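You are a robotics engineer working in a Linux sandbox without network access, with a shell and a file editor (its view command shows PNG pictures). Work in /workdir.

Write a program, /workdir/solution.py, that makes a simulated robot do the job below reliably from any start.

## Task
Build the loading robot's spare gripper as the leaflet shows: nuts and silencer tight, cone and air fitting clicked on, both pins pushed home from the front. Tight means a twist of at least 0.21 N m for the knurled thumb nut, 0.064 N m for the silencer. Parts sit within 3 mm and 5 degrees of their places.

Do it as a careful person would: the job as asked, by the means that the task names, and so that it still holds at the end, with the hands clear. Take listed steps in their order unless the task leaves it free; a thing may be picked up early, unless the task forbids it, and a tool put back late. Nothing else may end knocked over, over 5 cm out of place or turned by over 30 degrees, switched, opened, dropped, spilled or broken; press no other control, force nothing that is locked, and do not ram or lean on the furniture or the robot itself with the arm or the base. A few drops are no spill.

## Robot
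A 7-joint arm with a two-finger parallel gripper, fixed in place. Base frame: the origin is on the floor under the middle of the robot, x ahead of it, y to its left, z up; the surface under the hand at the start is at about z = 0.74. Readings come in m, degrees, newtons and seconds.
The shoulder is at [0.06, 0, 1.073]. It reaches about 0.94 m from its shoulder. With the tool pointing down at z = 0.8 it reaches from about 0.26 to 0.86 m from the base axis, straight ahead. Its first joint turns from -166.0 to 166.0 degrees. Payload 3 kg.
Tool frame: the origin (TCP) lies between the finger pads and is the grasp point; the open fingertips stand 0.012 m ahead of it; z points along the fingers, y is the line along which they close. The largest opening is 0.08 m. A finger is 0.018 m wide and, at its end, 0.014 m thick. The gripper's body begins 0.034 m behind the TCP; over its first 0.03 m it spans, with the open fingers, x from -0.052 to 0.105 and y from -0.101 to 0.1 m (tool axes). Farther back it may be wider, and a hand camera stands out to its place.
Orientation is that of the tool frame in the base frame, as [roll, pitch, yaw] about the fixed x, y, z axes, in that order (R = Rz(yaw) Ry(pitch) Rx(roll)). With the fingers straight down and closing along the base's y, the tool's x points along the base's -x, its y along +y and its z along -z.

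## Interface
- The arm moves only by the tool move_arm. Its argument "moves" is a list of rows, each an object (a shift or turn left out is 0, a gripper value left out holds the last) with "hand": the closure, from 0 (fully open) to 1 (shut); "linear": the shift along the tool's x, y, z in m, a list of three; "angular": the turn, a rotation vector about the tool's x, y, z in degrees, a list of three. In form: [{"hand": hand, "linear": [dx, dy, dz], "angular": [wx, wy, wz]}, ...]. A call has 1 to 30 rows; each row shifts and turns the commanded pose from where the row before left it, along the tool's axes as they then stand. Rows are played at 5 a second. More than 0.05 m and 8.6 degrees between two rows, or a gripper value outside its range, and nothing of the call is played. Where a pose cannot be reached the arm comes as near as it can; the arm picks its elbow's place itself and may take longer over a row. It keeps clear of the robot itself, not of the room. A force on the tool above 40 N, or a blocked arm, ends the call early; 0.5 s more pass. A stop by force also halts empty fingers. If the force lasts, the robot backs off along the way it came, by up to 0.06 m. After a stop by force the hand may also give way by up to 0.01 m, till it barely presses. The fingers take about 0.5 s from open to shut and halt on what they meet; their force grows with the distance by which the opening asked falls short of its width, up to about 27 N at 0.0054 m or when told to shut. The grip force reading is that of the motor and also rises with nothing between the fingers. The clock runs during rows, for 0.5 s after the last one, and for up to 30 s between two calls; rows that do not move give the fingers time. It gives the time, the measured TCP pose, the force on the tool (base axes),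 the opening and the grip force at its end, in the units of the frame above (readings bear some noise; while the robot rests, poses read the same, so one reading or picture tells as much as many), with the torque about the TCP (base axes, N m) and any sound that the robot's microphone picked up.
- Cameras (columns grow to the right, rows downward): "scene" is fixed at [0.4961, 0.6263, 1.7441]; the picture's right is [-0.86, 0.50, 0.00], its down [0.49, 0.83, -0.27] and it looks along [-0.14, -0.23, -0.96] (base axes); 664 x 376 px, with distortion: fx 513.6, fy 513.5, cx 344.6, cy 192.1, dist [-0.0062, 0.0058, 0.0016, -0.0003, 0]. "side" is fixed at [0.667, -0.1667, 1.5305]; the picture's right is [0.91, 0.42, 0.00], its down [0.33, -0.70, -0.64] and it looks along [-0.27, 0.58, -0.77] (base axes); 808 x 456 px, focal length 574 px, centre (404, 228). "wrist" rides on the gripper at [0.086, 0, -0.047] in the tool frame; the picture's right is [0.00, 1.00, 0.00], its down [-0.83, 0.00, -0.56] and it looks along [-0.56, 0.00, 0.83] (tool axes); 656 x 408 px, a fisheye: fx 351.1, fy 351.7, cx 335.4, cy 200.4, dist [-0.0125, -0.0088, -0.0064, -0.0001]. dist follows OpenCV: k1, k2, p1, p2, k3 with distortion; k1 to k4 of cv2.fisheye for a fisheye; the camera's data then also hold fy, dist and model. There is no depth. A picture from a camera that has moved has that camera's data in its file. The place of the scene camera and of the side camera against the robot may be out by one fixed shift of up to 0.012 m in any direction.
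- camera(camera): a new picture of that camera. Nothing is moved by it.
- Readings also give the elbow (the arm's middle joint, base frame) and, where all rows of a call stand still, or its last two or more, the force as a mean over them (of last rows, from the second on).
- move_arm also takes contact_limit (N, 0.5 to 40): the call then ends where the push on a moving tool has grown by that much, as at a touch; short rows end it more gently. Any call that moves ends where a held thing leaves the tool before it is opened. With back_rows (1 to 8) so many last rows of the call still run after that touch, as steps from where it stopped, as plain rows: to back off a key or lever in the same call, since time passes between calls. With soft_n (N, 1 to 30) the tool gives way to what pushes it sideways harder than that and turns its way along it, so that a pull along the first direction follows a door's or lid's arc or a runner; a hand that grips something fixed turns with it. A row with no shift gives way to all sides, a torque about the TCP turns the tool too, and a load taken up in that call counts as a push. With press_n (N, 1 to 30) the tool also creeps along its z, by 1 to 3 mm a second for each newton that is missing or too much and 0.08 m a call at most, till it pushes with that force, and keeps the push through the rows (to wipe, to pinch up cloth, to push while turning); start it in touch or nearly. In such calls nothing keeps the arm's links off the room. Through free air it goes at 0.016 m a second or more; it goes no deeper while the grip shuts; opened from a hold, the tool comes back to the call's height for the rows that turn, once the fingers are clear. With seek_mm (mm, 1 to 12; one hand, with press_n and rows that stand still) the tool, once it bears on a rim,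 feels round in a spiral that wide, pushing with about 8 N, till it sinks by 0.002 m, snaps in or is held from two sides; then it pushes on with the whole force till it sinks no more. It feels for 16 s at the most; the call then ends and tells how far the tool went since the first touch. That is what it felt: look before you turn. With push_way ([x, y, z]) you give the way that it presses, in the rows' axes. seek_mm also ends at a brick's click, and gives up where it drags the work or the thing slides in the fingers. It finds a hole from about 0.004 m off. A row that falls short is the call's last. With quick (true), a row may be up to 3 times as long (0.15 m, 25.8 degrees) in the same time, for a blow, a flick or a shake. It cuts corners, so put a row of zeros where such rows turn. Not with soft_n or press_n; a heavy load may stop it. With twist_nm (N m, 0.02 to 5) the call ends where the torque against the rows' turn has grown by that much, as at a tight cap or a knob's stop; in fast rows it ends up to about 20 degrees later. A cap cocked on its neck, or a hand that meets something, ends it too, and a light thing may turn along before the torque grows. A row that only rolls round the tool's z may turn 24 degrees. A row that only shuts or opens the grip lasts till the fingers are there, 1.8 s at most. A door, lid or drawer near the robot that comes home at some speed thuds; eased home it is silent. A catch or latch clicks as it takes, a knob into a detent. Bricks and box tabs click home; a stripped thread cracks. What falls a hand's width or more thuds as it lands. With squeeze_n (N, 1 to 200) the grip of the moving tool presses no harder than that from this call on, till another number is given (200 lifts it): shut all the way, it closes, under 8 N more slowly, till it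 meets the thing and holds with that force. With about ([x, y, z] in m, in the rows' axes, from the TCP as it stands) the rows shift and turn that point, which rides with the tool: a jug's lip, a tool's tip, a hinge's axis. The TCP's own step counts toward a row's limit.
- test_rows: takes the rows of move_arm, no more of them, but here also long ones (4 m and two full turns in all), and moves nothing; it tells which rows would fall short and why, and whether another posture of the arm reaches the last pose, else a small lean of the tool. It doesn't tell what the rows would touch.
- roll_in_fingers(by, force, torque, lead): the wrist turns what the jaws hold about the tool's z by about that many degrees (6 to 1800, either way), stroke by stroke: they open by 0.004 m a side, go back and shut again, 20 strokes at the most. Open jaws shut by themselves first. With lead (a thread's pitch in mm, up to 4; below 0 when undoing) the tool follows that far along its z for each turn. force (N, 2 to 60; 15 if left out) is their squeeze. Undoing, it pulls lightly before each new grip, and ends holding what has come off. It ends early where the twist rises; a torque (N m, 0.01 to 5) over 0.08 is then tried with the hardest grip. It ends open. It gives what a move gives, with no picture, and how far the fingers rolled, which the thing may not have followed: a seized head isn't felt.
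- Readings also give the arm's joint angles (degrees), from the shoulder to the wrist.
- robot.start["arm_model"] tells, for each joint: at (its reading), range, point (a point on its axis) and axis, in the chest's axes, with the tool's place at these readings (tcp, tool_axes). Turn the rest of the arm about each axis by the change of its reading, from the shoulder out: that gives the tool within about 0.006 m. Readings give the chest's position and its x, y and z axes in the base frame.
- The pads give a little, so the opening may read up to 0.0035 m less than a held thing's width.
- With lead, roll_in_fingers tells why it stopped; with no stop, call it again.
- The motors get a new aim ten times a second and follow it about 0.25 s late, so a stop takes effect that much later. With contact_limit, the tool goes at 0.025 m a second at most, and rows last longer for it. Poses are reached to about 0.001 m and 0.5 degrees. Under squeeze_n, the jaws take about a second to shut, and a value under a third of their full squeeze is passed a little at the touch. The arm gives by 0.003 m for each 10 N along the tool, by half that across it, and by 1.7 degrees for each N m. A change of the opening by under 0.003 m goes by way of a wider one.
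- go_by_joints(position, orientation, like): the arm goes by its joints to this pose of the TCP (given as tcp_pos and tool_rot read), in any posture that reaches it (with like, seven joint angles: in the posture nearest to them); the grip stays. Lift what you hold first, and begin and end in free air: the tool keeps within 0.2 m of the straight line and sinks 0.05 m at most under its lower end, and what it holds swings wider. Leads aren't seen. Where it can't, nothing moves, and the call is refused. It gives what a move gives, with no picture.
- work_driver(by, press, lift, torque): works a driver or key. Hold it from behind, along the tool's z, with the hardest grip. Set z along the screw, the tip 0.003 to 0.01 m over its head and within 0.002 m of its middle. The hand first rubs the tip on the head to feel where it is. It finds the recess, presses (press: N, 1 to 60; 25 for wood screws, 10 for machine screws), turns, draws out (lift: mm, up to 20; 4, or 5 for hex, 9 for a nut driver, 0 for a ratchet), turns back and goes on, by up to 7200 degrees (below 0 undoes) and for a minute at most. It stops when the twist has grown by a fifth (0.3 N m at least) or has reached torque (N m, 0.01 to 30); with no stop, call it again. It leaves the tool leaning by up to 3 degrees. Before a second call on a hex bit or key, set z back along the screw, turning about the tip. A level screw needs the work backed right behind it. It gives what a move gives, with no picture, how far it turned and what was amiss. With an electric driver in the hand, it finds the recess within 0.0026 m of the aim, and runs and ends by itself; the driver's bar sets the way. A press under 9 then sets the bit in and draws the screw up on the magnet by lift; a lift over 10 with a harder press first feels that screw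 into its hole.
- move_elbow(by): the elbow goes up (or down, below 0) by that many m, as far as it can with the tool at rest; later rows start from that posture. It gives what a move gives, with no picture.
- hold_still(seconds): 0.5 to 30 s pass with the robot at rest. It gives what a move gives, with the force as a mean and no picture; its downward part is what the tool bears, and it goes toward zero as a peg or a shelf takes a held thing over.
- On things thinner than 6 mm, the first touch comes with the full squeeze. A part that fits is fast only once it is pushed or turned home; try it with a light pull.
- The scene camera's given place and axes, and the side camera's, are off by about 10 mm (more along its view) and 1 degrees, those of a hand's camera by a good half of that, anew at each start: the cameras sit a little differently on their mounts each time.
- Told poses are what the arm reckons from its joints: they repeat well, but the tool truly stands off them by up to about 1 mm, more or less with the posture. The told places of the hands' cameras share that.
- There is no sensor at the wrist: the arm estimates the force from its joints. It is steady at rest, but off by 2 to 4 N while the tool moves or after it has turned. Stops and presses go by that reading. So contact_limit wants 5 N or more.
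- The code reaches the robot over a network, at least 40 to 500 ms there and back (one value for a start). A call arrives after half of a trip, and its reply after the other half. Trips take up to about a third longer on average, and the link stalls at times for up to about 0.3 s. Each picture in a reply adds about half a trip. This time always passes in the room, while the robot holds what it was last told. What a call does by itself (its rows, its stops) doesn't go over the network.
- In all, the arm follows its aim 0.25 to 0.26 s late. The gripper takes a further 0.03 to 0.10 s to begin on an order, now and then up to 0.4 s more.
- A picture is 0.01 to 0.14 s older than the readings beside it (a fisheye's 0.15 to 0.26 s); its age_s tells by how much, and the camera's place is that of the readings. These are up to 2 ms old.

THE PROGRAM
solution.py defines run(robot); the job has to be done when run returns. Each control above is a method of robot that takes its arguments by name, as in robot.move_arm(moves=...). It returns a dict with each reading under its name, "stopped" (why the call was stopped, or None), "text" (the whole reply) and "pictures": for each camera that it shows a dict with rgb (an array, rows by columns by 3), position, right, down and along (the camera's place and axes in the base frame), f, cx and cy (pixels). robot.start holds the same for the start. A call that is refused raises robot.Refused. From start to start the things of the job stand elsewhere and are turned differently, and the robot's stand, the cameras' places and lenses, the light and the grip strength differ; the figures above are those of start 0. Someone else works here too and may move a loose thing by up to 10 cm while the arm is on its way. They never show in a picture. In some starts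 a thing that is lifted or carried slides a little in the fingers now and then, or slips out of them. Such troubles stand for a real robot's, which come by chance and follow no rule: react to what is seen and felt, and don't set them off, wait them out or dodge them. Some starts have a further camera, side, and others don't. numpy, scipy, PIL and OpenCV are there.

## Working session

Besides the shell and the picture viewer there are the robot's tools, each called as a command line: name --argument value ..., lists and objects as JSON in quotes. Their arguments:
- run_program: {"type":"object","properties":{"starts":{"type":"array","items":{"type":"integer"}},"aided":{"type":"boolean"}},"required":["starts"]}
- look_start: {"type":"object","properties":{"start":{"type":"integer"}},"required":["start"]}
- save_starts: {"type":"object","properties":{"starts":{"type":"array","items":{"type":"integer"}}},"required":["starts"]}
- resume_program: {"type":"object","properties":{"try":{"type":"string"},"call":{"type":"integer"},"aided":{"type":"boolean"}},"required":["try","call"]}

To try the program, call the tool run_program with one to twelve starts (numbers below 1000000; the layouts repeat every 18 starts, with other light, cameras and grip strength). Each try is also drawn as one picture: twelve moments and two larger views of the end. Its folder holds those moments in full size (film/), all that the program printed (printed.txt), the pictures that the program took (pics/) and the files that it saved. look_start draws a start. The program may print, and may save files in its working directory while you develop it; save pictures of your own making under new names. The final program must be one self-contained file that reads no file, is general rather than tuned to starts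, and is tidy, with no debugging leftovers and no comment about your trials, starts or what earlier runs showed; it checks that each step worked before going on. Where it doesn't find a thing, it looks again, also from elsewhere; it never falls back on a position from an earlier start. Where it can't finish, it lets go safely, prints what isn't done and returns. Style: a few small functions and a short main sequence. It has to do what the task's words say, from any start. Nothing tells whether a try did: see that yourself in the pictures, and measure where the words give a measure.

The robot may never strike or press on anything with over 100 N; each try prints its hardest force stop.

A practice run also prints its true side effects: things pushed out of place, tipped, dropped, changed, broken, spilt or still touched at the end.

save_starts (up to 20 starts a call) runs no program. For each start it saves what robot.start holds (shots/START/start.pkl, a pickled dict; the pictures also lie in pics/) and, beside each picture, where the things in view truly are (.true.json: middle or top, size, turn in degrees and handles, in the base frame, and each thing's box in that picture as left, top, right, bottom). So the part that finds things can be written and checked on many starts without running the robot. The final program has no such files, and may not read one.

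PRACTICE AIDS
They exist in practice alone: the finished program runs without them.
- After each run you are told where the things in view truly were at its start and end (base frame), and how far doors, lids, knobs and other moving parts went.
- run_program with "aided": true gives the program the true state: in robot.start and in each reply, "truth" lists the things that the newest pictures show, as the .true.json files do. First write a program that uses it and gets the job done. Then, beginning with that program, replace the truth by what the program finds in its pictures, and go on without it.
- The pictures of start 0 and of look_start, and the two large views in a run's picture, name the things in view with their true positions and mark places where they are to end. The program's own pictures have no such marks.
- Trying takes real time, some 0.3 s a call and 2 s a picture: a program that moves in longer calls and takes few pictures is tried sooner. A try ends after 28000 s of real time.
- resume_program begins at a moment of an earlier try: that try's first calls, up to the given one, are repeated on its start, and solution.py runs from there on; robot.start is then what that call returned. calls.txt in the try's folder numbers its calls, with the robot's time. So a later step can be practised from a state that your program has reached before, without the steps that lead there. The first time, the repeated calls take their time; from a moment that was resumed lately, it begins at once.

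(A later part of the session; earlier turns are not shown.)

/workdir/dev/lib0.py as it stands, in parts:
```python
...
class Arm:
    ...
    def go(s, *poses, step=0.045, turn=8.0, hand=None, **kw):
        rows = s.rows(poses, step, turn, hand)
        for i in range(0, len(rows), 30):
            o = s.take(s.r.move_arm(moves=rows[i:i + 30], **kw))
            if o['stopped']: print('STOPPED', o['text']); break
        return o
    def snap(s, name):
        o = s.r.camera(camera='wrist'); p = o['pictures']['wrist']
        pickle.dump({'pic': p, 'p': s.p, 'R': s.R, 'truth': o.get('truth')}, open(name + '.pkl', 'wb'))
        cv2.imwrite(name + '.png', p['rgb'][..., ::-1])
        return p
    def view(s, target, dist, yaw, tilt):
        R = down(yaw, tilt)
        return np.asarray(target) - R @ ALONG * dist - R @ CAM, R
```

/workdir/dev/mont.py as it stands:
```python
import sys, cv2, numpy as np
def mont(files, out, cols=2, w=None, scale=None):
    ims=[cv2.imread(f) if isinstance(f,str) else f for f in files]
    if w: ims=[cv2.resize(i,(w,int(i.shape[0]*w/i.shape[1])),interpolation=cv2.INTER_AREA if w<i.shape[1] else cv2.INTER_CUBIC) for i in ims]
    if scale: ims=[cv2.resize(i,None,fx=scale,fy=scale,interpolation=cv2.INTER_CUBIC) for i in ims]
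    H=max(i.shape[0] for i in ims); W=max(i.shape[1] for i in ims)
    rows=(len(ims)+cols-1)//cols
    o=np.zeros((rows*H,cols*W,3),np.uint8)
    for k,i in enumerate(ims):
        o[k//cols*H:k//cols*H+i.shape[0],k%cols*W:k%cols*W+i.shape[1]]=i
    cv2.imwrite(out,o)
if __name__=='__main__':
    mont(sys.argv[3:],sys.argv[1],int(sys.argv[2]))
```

View /workdir/dev/leaf0.png

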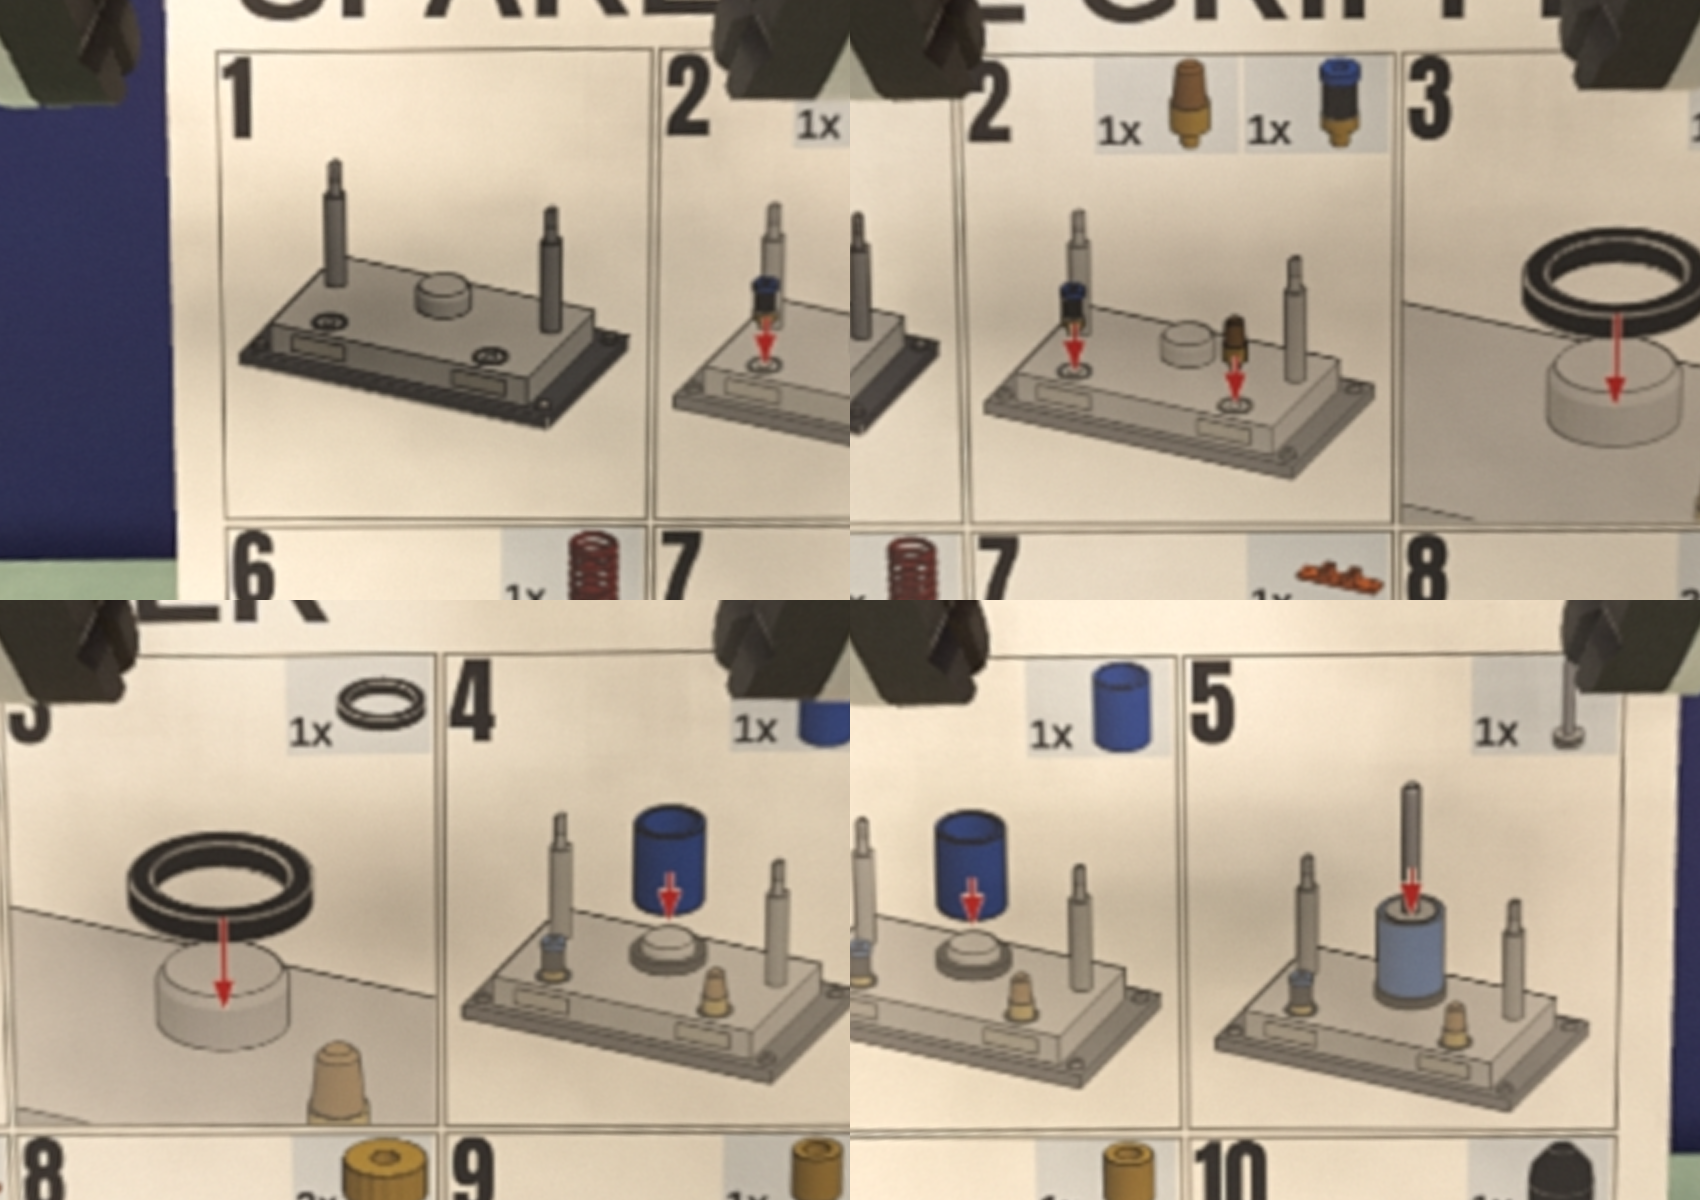

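View /workdir/dev/leaf1.png

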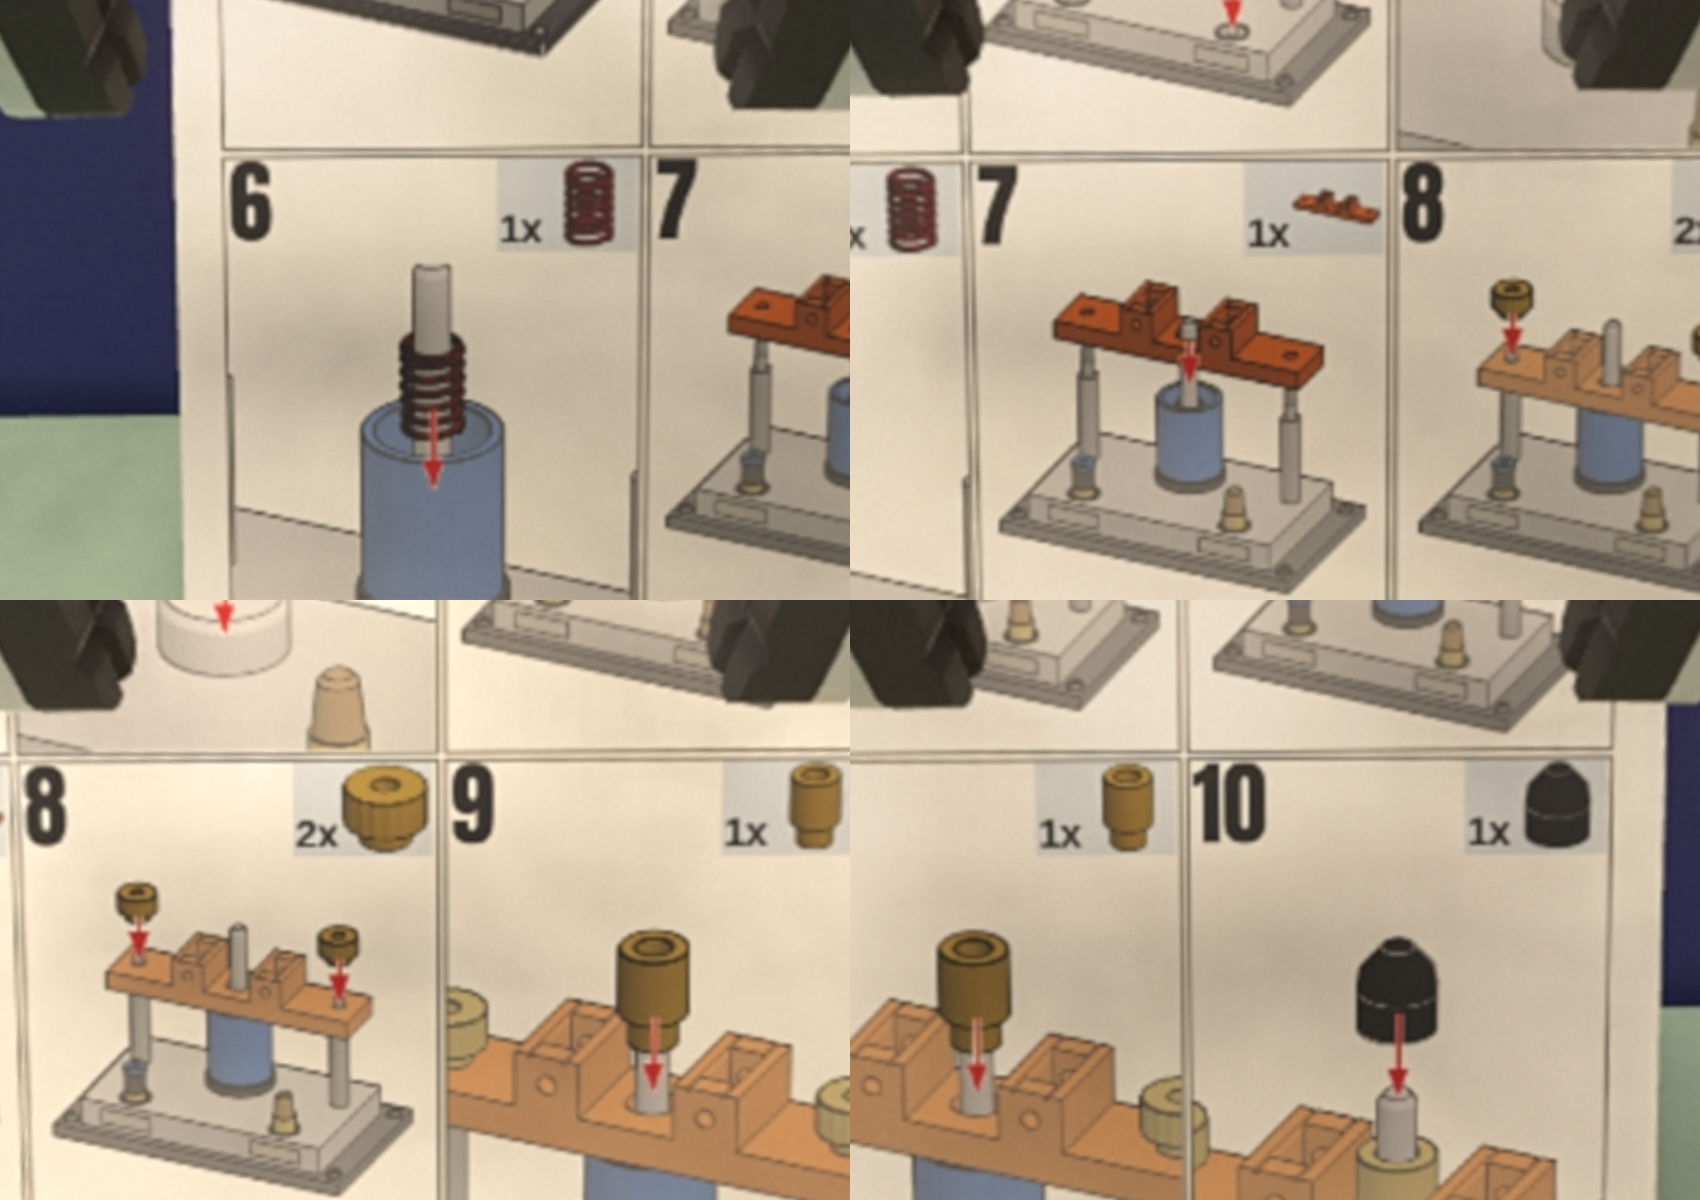

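View /workdir/dev/leaf2.png

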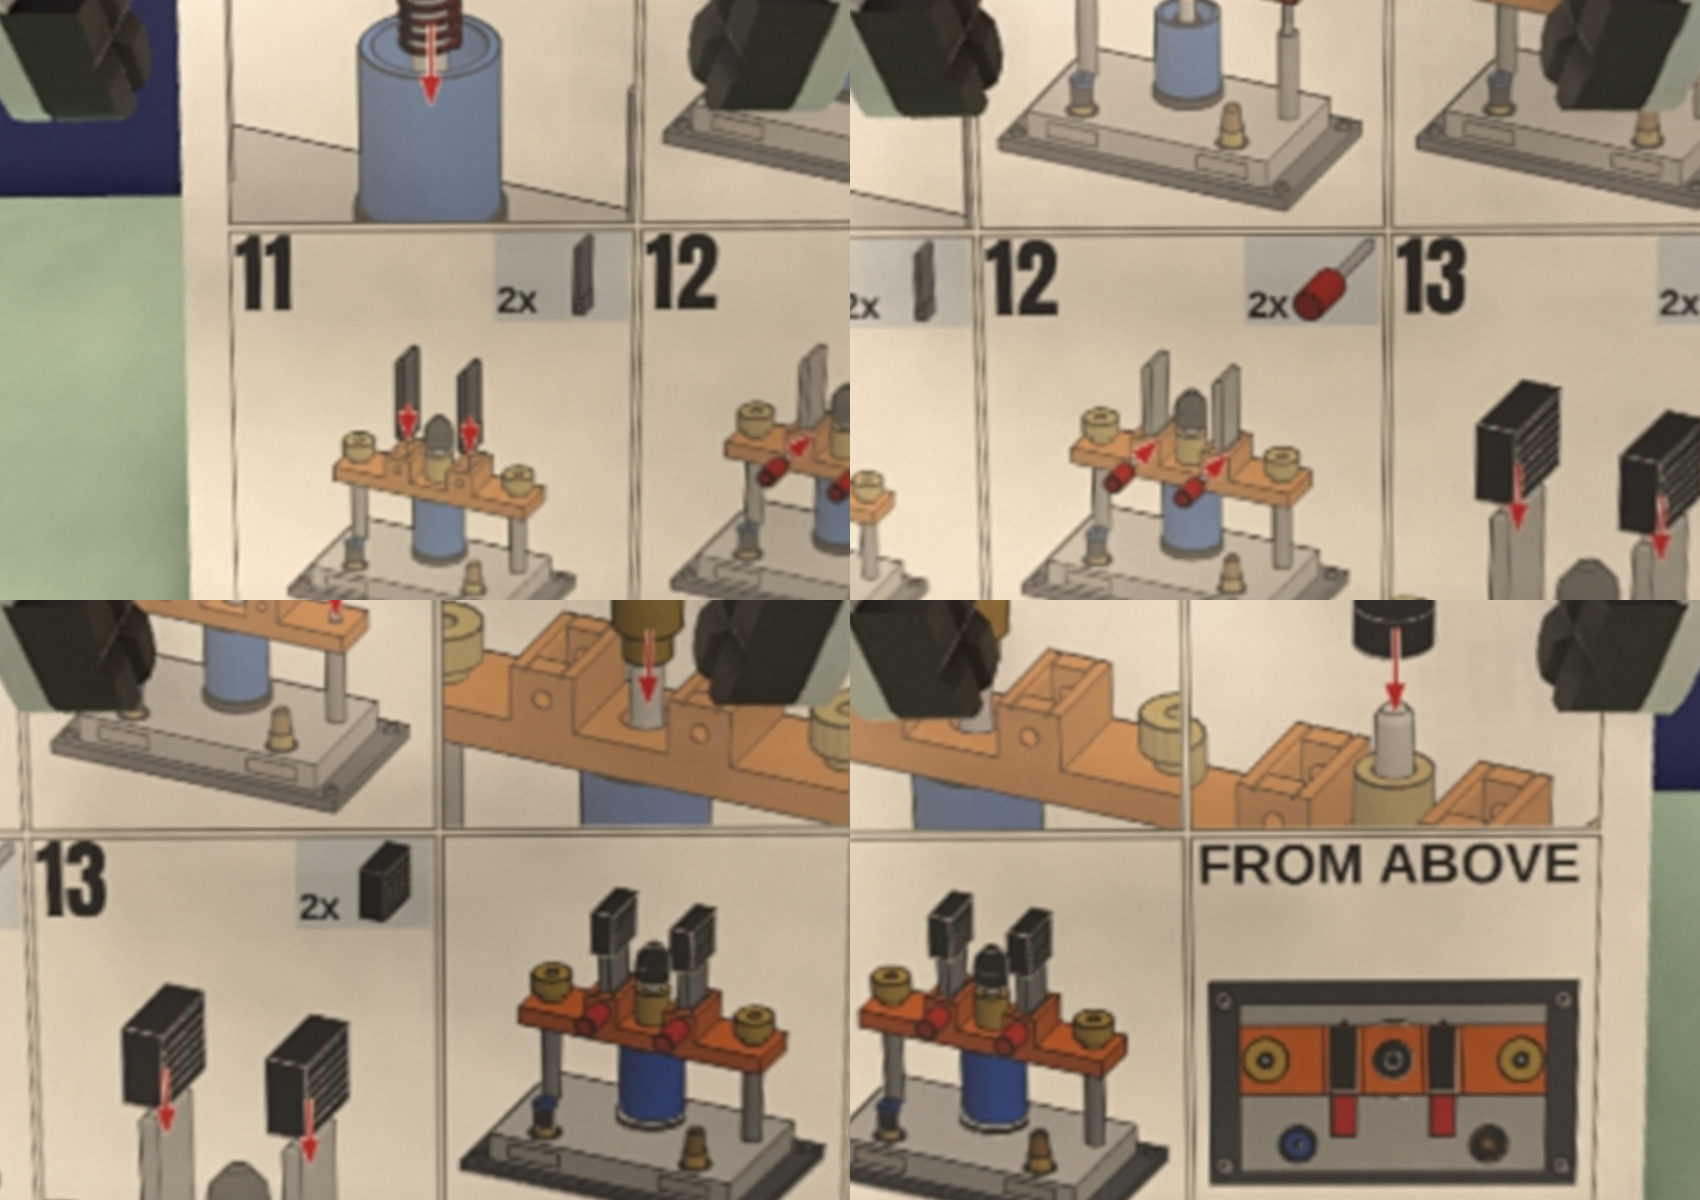

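```bash
cd /workdir && cat > dev/e2.py <<'E'
def run(robot):
    a = Arm(robot)
    def look(name, c, dist, yaw, tilt):
        P = a.view(c, dist, yaw, tilt)
        up = lambda p: np.array([p[0], p[1], max(p[2], 0.90)])
        o = a.go((up(a.p), a.R), (up(P[0]), P[1]), P); print(name, np.round(P[0], 4), o['tcp_pos'], o['tool_rot'], o['t'])
        a.snap(name)
    b = [0.39, 0.385, 0.77]
    look('base0', b, 0.22, 45, -30)
    look('base1', b, 0.22, 45, 0)
    look('base2', b, 0.22, 0, 15)
    look('base3', b, 0.22, 90, 15)
    look('base4', b, 0.22, 135, 0)
    look('base5', b, 0.22, -45, 0)
    h = [0.297, 0.286, 0.758]
    look('head0', h, 0.16, 45, -33)
    look('head1', h, 0.14, 45, 15)
    look('head2', h, 0.14, -45, 0)
    p = [0.48, 0.142, 0.756]
    look('pin0', p, 0.14, 45, -33)
    look('pin1', p, 0.12, 45, 15)
    look('pin2', p, 0.12, -45, 15)
    p = [0.665, 0.24, 0.756]
    look('rack0', p, 0.16, 20, -33)
    look('rack1', [0.69, 0.21, 0.765], 0.12, 20, 15)
    look('rack2', [0.61, 0.29, 0.755], 0.12, 20, 10)
    look('jawl0', [0.665, 0.347, 0.745], 0.13, 20, -20)
    look('pad0', [0.557, 0.229, 0.757], 0.11, 20, 15)
    look('pad1', [0.557, 0.229, 0.757], 0.11, -30, 15)
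    look('jaw0', [0.53, 0.47, 0.782], 0.14, 10, 20)
    look('jaw1', [0.53, 0.47, 0.782], 0.14, 80, 20)
    look('pad2', [0.462, 0.572, 0.757], 0.11, 72, 15)
    look('pad3', [0.462, 0.572, 0.757], 0.11, 120, 15)
    look('cone', [0.317, 0.615, 0.754], 0.12, 100, 15)
    look('spring', [0.294, 0.675, 0.756], 0.11, 70, 20)
    look('collar', [0.194, 0.629, 0.744], 0.11, 90, 10)
    look('nut', [0.148, 0.546, 0.75], 0.11, 80, 20)
    look('barrel', [0.245, 0.49, 0.779], 0.12, 110, -10)
    look('piston', [0.196, 0.409, 0.796], 0.17, 70, 20)
    a.go(a.view(b, 0.3, 45, 0))
E
cat dev/lib0.py dev/e2.py > solution.py
```

```text
(no output)
```

run_program --starts '[0]' --aided true

```text
start 0: the program ran to its end; ended at 113 s after 57 calls; force stops 0; side effects: none; picture: runs/003_start0/film.png
truly, at the start (base frame, m): seal collar middle [0.194, 0.629, 0.744], turned -111.0 degrees; cylinder barrel middle [0.245, 0.49, 0.769], turned 55.0 degrees; piston middle [0.196, 0.409, 0.796], turned 138.0 degrees; return spring middle [0.294, 0.675, 0.756], turned -70.0 degrees; gripper head middle [0.297, 0.286, 0.758], turned -42.0 degrees; rod bush middle [0.335, 0.54, 0.759], turned -78.0 degrees; gripper jaw middle [0.53, 0.47, 0.782], turned -171.0 degrees; lock pin middle [0.459, 0.163, 0.756], turned -45.0 degrees; jaw pad middle [0.462, 0.572, 0.757], turned -108.0 degrees; gripper jaw middle [0.665, 0.347, 0.745], turned -139.0 degrees; lock pin middle [0.502, 0.121, 0.756], turned -45.0 degrees; jaw pad middle [0.557, 0.229, 0.757], turned -160.0 degrees; drive cone middle [0.317, 0.615, 0.754], turned -50.0 degrees; knurled thumb nut middle [0.129, 0.432, 0.75], turned -36.0 degrees; knurled thumb nut middle [0.148, 0.546, 0.75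], turned -10.0 degrees; air fitting middle [0.679, 0.226, 0.765], turned -45.0 degrees
truly, at the end (base frame, m): seal collar middle [0.194, 0.629, 0.744], turned -111.0 degrees; cylinder barrel middle [0.245, 0.49, 0.769], turned 55.0 degrees; piston middle [0.196, 0.409, 0.796], turned 138.0 degrees; return spring middle [0.294, 0.675, 0.756], turned -70.0 degrees; gripper head middle [0.297, 0.286, 0.758], turned -42.0 degrees; rod bush middle [0.335, 0.54, 0.759], turned -78.0 degrees; gripper jaw middle [0.53, 0.47, 0.782], turned -171.0 degrees; lock pin middle [0.459, 0.163, 0.756], turned -45.0 degrees; jaw pad middle [0.462, 0.572, 0.757], turned -108.0 degrees; gripper jaw middle [0.665, 0.347, 0.745], turned -139.0 degrees; lock pin middle [0.502, 0.121, 0.756], turned -45.0 degrees; jaw pad middle [0.557, 0.229, 0.757], turned -160.0 degrees; drive cone middle [0.317, 0.615, 0.754], turned -50.0 degrees; knurled thumb nut middle [0.129, 0.432, 0.75], turned -36.0 degrees; knurled thumb nut middle [0.148, 0.546, 0.75], turned -10.0 degrees; air fitting middle [0.679, 0.226, 0.765], turned -45.0 degrees
base0 [0.4145 0.4095 0.9057] [0.4142, 0.4088, 0.9054] [179.9, -30.0, -134.8] 2.6
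base1 [0.3632 0.3582 0.9048] [0.3637, 0.3588, 0.9046] [-180.0, 0.3, -135.2] 5.2
base2 [0.3186 0.385  0.8904] [0.3179, 0.3851, 0.891] [-179.6, 15.0, -179.9] 8.3
base3 [0.39   0.3136 0.8904] [0.3901, 0.3131, 0.8899] [179.8, 15.1, -89.7] 12.6
base4 [0.4168 0.3582 0.9048] [0.4171, 0.3589, 0.9052] [180.0, 0.2, -45.2] 15.7
base5 [0.3632 0.4118 0.9048] [0.3634, 0.4115, 0.905] [179.9, 0.0, 134.9] 22.2
head0 [0.3274 0.3164 0.8317] [0.3278, 0.3161, 0.832] [-179.7, -33.1, -135.0] 26.6
head1 [0.2893 0.2783 0.8262] [0.2883, 0.2793, 0.8269] [179.9, 15.0, -135.4] 30.8
head2 [0.3021 0.2809 0.8267] [0.3023, 0.2802, 0.8263] [179.9, 0.0, 135.1] 36.3
pin0 [0.5107 0.1727 0.8097] [0.5105, 0.1734, 0.8093] [179.9, -33.2, -135.0] 41.2
pin1 [0.4831 0.1451 0.8112] [0.4838, 0.1443, 0.8105] [179.8, 15.4, -135.0] 45.3
pin2 [0.4831 0.1389 0.8112] [0.4827, 0.1403, 0.8117] [-179.7, 15.3, 135.0] 49.9
rack0 [0.7054 0.2547 0.8297] [0.6974, 0.2503, 0.9004] [-179.2, -31.4, -162.0] 54.2
rack1 [0.6941 0.2115 0.8202] [0.693, 0.2122, 0.8198] [-179.8, 15.1, -160.3] 57.9
rack2 [0.6186 0.2931 0.8096] [0.6196, 0.2928, 0.8095] [179.9, 10.0, -160.1] 60.9
jawl0 [0.6957 0.3582 0.7974] [0.6946, 0.3581, 0.7975] [179.9, -20.0, -160.0] 65.0
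pad0 [0.5682 0.2331 0.8057] [0.569, 0.2325, 0.8066] [179.9, 14.9, -159.9] 69.3
pad1 [0.5673 0.2231 0.8057] [0.5673, 0.223, 0.8054] [-179.9, 14.9, 150.0] 73.3
jaw0 [0.5135 0.4671 0.849 ] [0.5126, 0.4678, 0.8487] [-179.9, 20.4, -170.0] 77.0
jaw1 [0.5271 0.4535 0.849 ] [0.5273, 0.453, 0.8479] [179.7, 19.9, -99.9] 81.3
pad2 [0.4657 0.5833 0.8057] [0.4665, 0.584, 0.8073] [179.9, 15.0, -108.3] 84.6
pad3 [0.4561 0.5823 0.8057] [0.4554, 0.5823, 0.805] [-179.8, 15.1, -59.7] 88.9
cone [0.3163 0.6193 0.8092] [0.3162, 0.6197, 0.8095] [-179.9, 14.8, -80.1] 92.4
spring [0.2966 0.6822 0.8055] [0.2964, 0.6817, 0.8054] [179.7, 20.0, -109.8] 95.9
collar [0.194  0.6451 0.7914] [0.1937, 0.6454, 0.7906] [-179.9, 9.9, -90.2] 99.5
nut [0.1493 0.5535 0.7995] [0.1496, 0.5537, 0.7995] [-180.0, 19.9, -100.3] 102.7
barrel [0.2357 0.5156 0.8272] [0.2356, 0.5167, 0.8278] [179.8, -10.1, -69.8] 106.3
piston [0.1819 0.3704 0.8806] [0.1829, 0.3693, 0.8799] [-179.7, 20.4, -109.9] 109.7
```

```bash
cd /workdir && R=runs/003_start0; python3 - <<'E'
import sys; sys.path.insert(0,'dev')
from mont import mont
R='runs/003_start0/'
mont([R+f'base{i}.png' for i in range(6)],'dev/m1.png',2,scale=1.4)
mont([R+n+'.png' for n in 'head0 head1 head2 pin0 pin1 pin2'.split()],'dev/m2.png',2,scale=1.4)
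E
```

```text
(no output)
```

View /workdir/dev/m1.png

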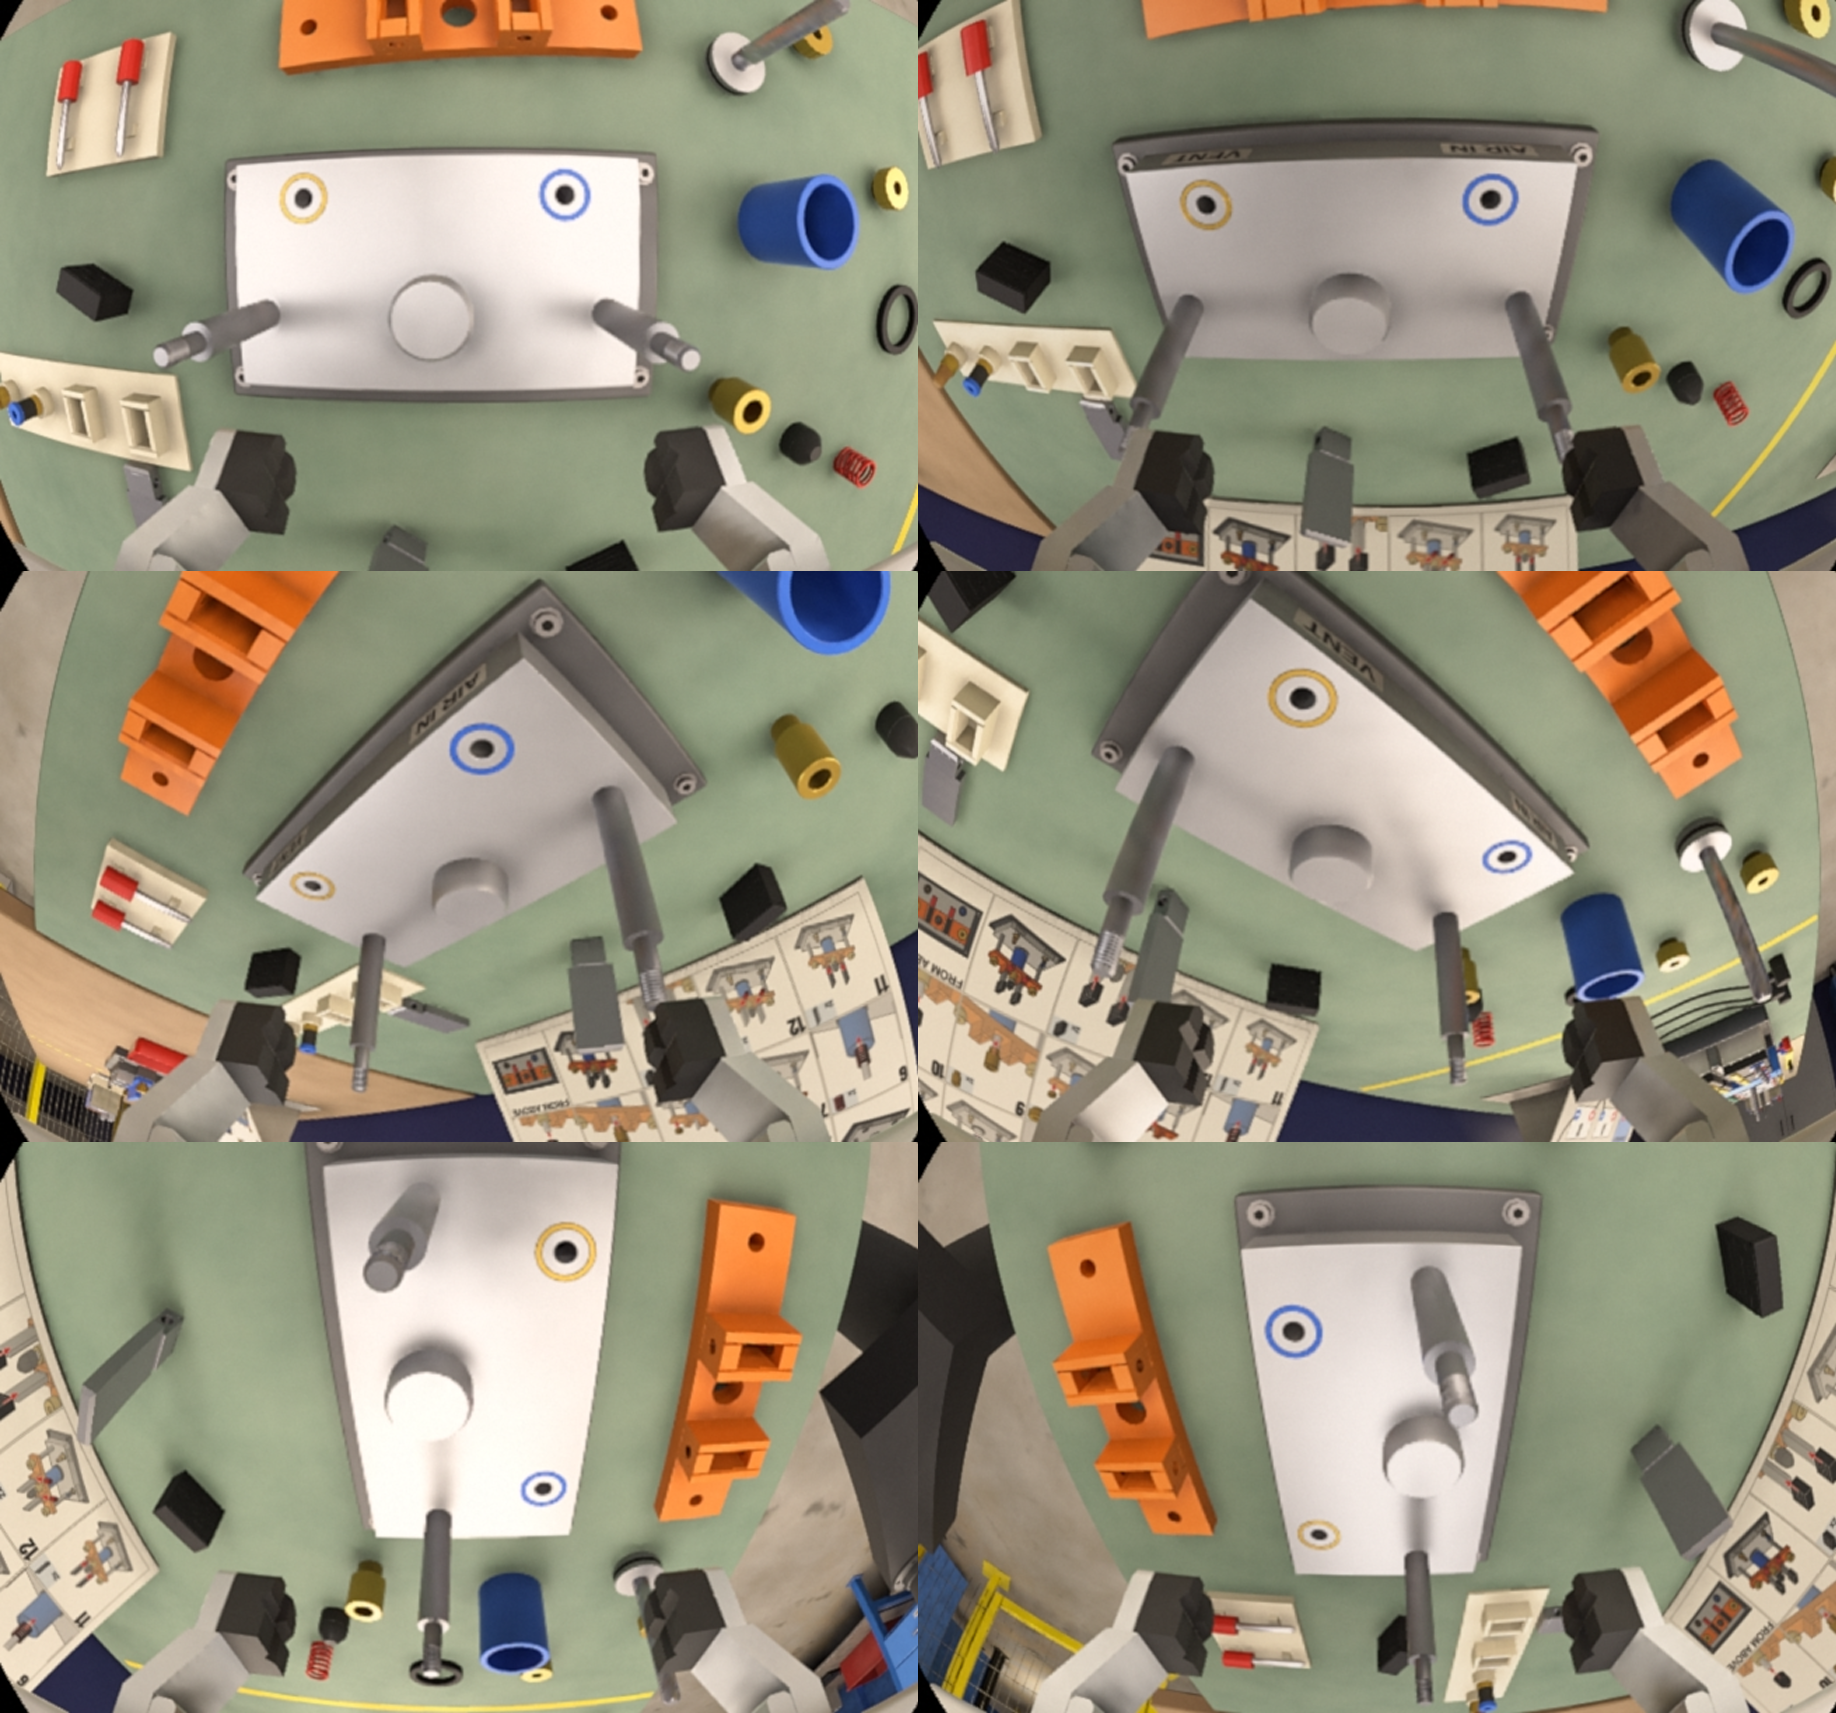

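View /workdir/dev/m2.png

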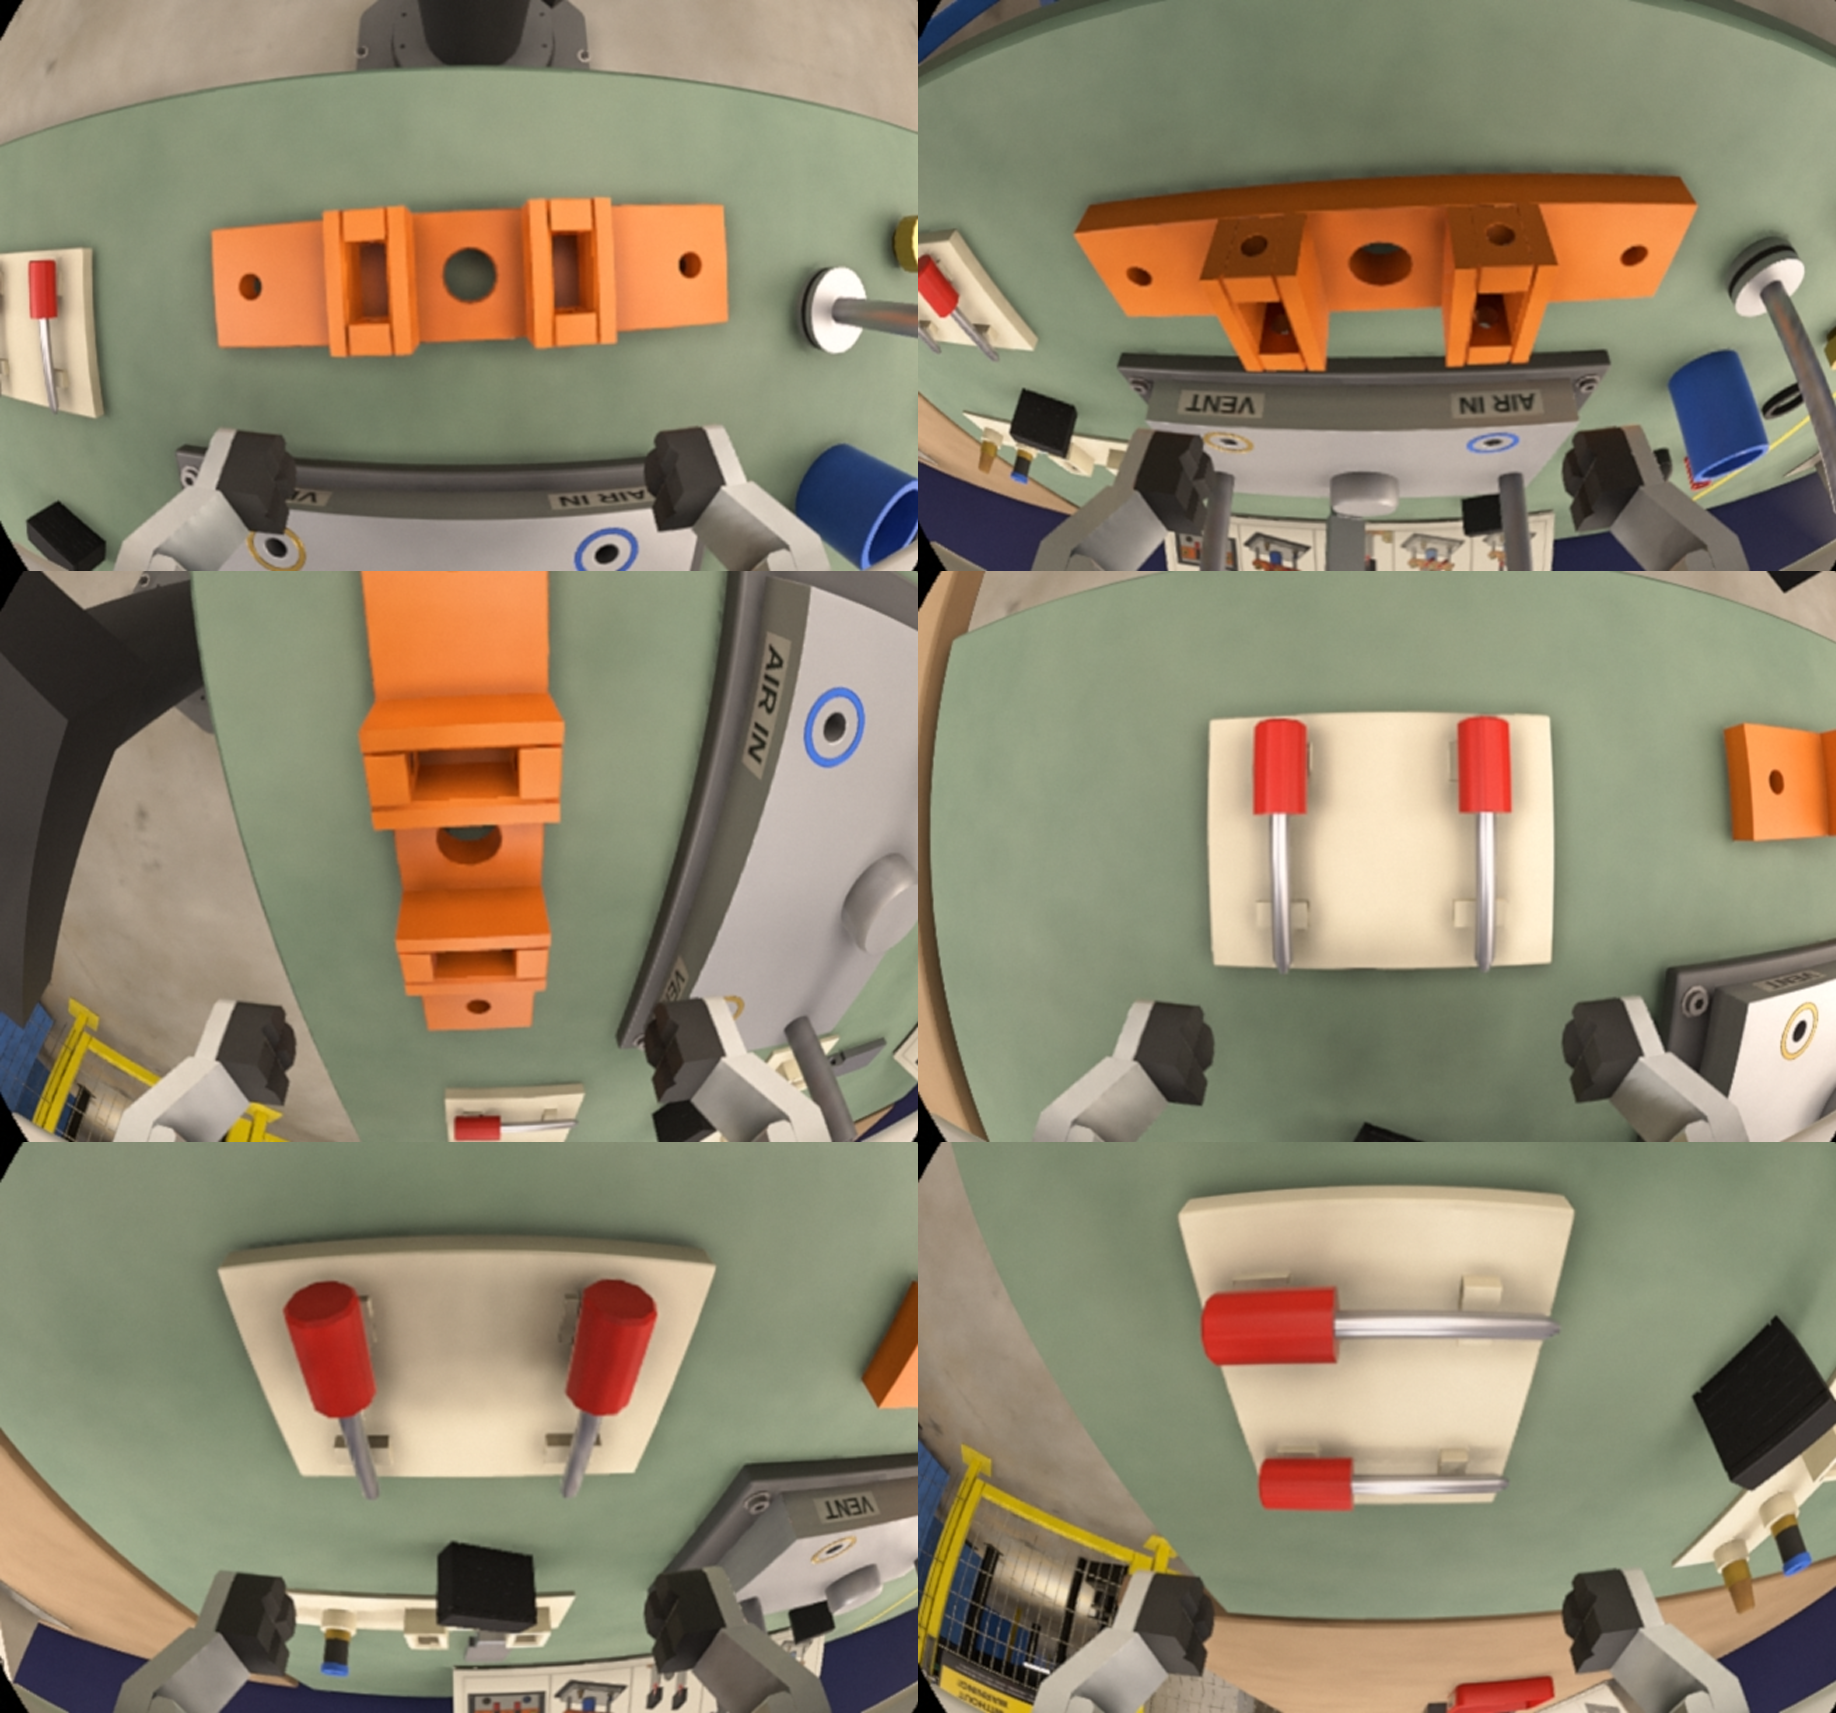

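```bash
cd /workdir && python3 - <<'E'
import sys,cv2; sys.path.insert(0,'dev')
from mont import mont
R='runs/003_start0/'
def crop(n): return cv2.imread(R+n+'.png')[70:330,190:480]
mont([crop(n) for n in 'rack0 rack1 rack2 jawl0 pad0 pad1 jaw0 jaw1 pad2 pad3 cone spring collar nut barrel piston'.split()],'dev/m1.png',4,scale=1.7)
E
```

```text
(no output)
```

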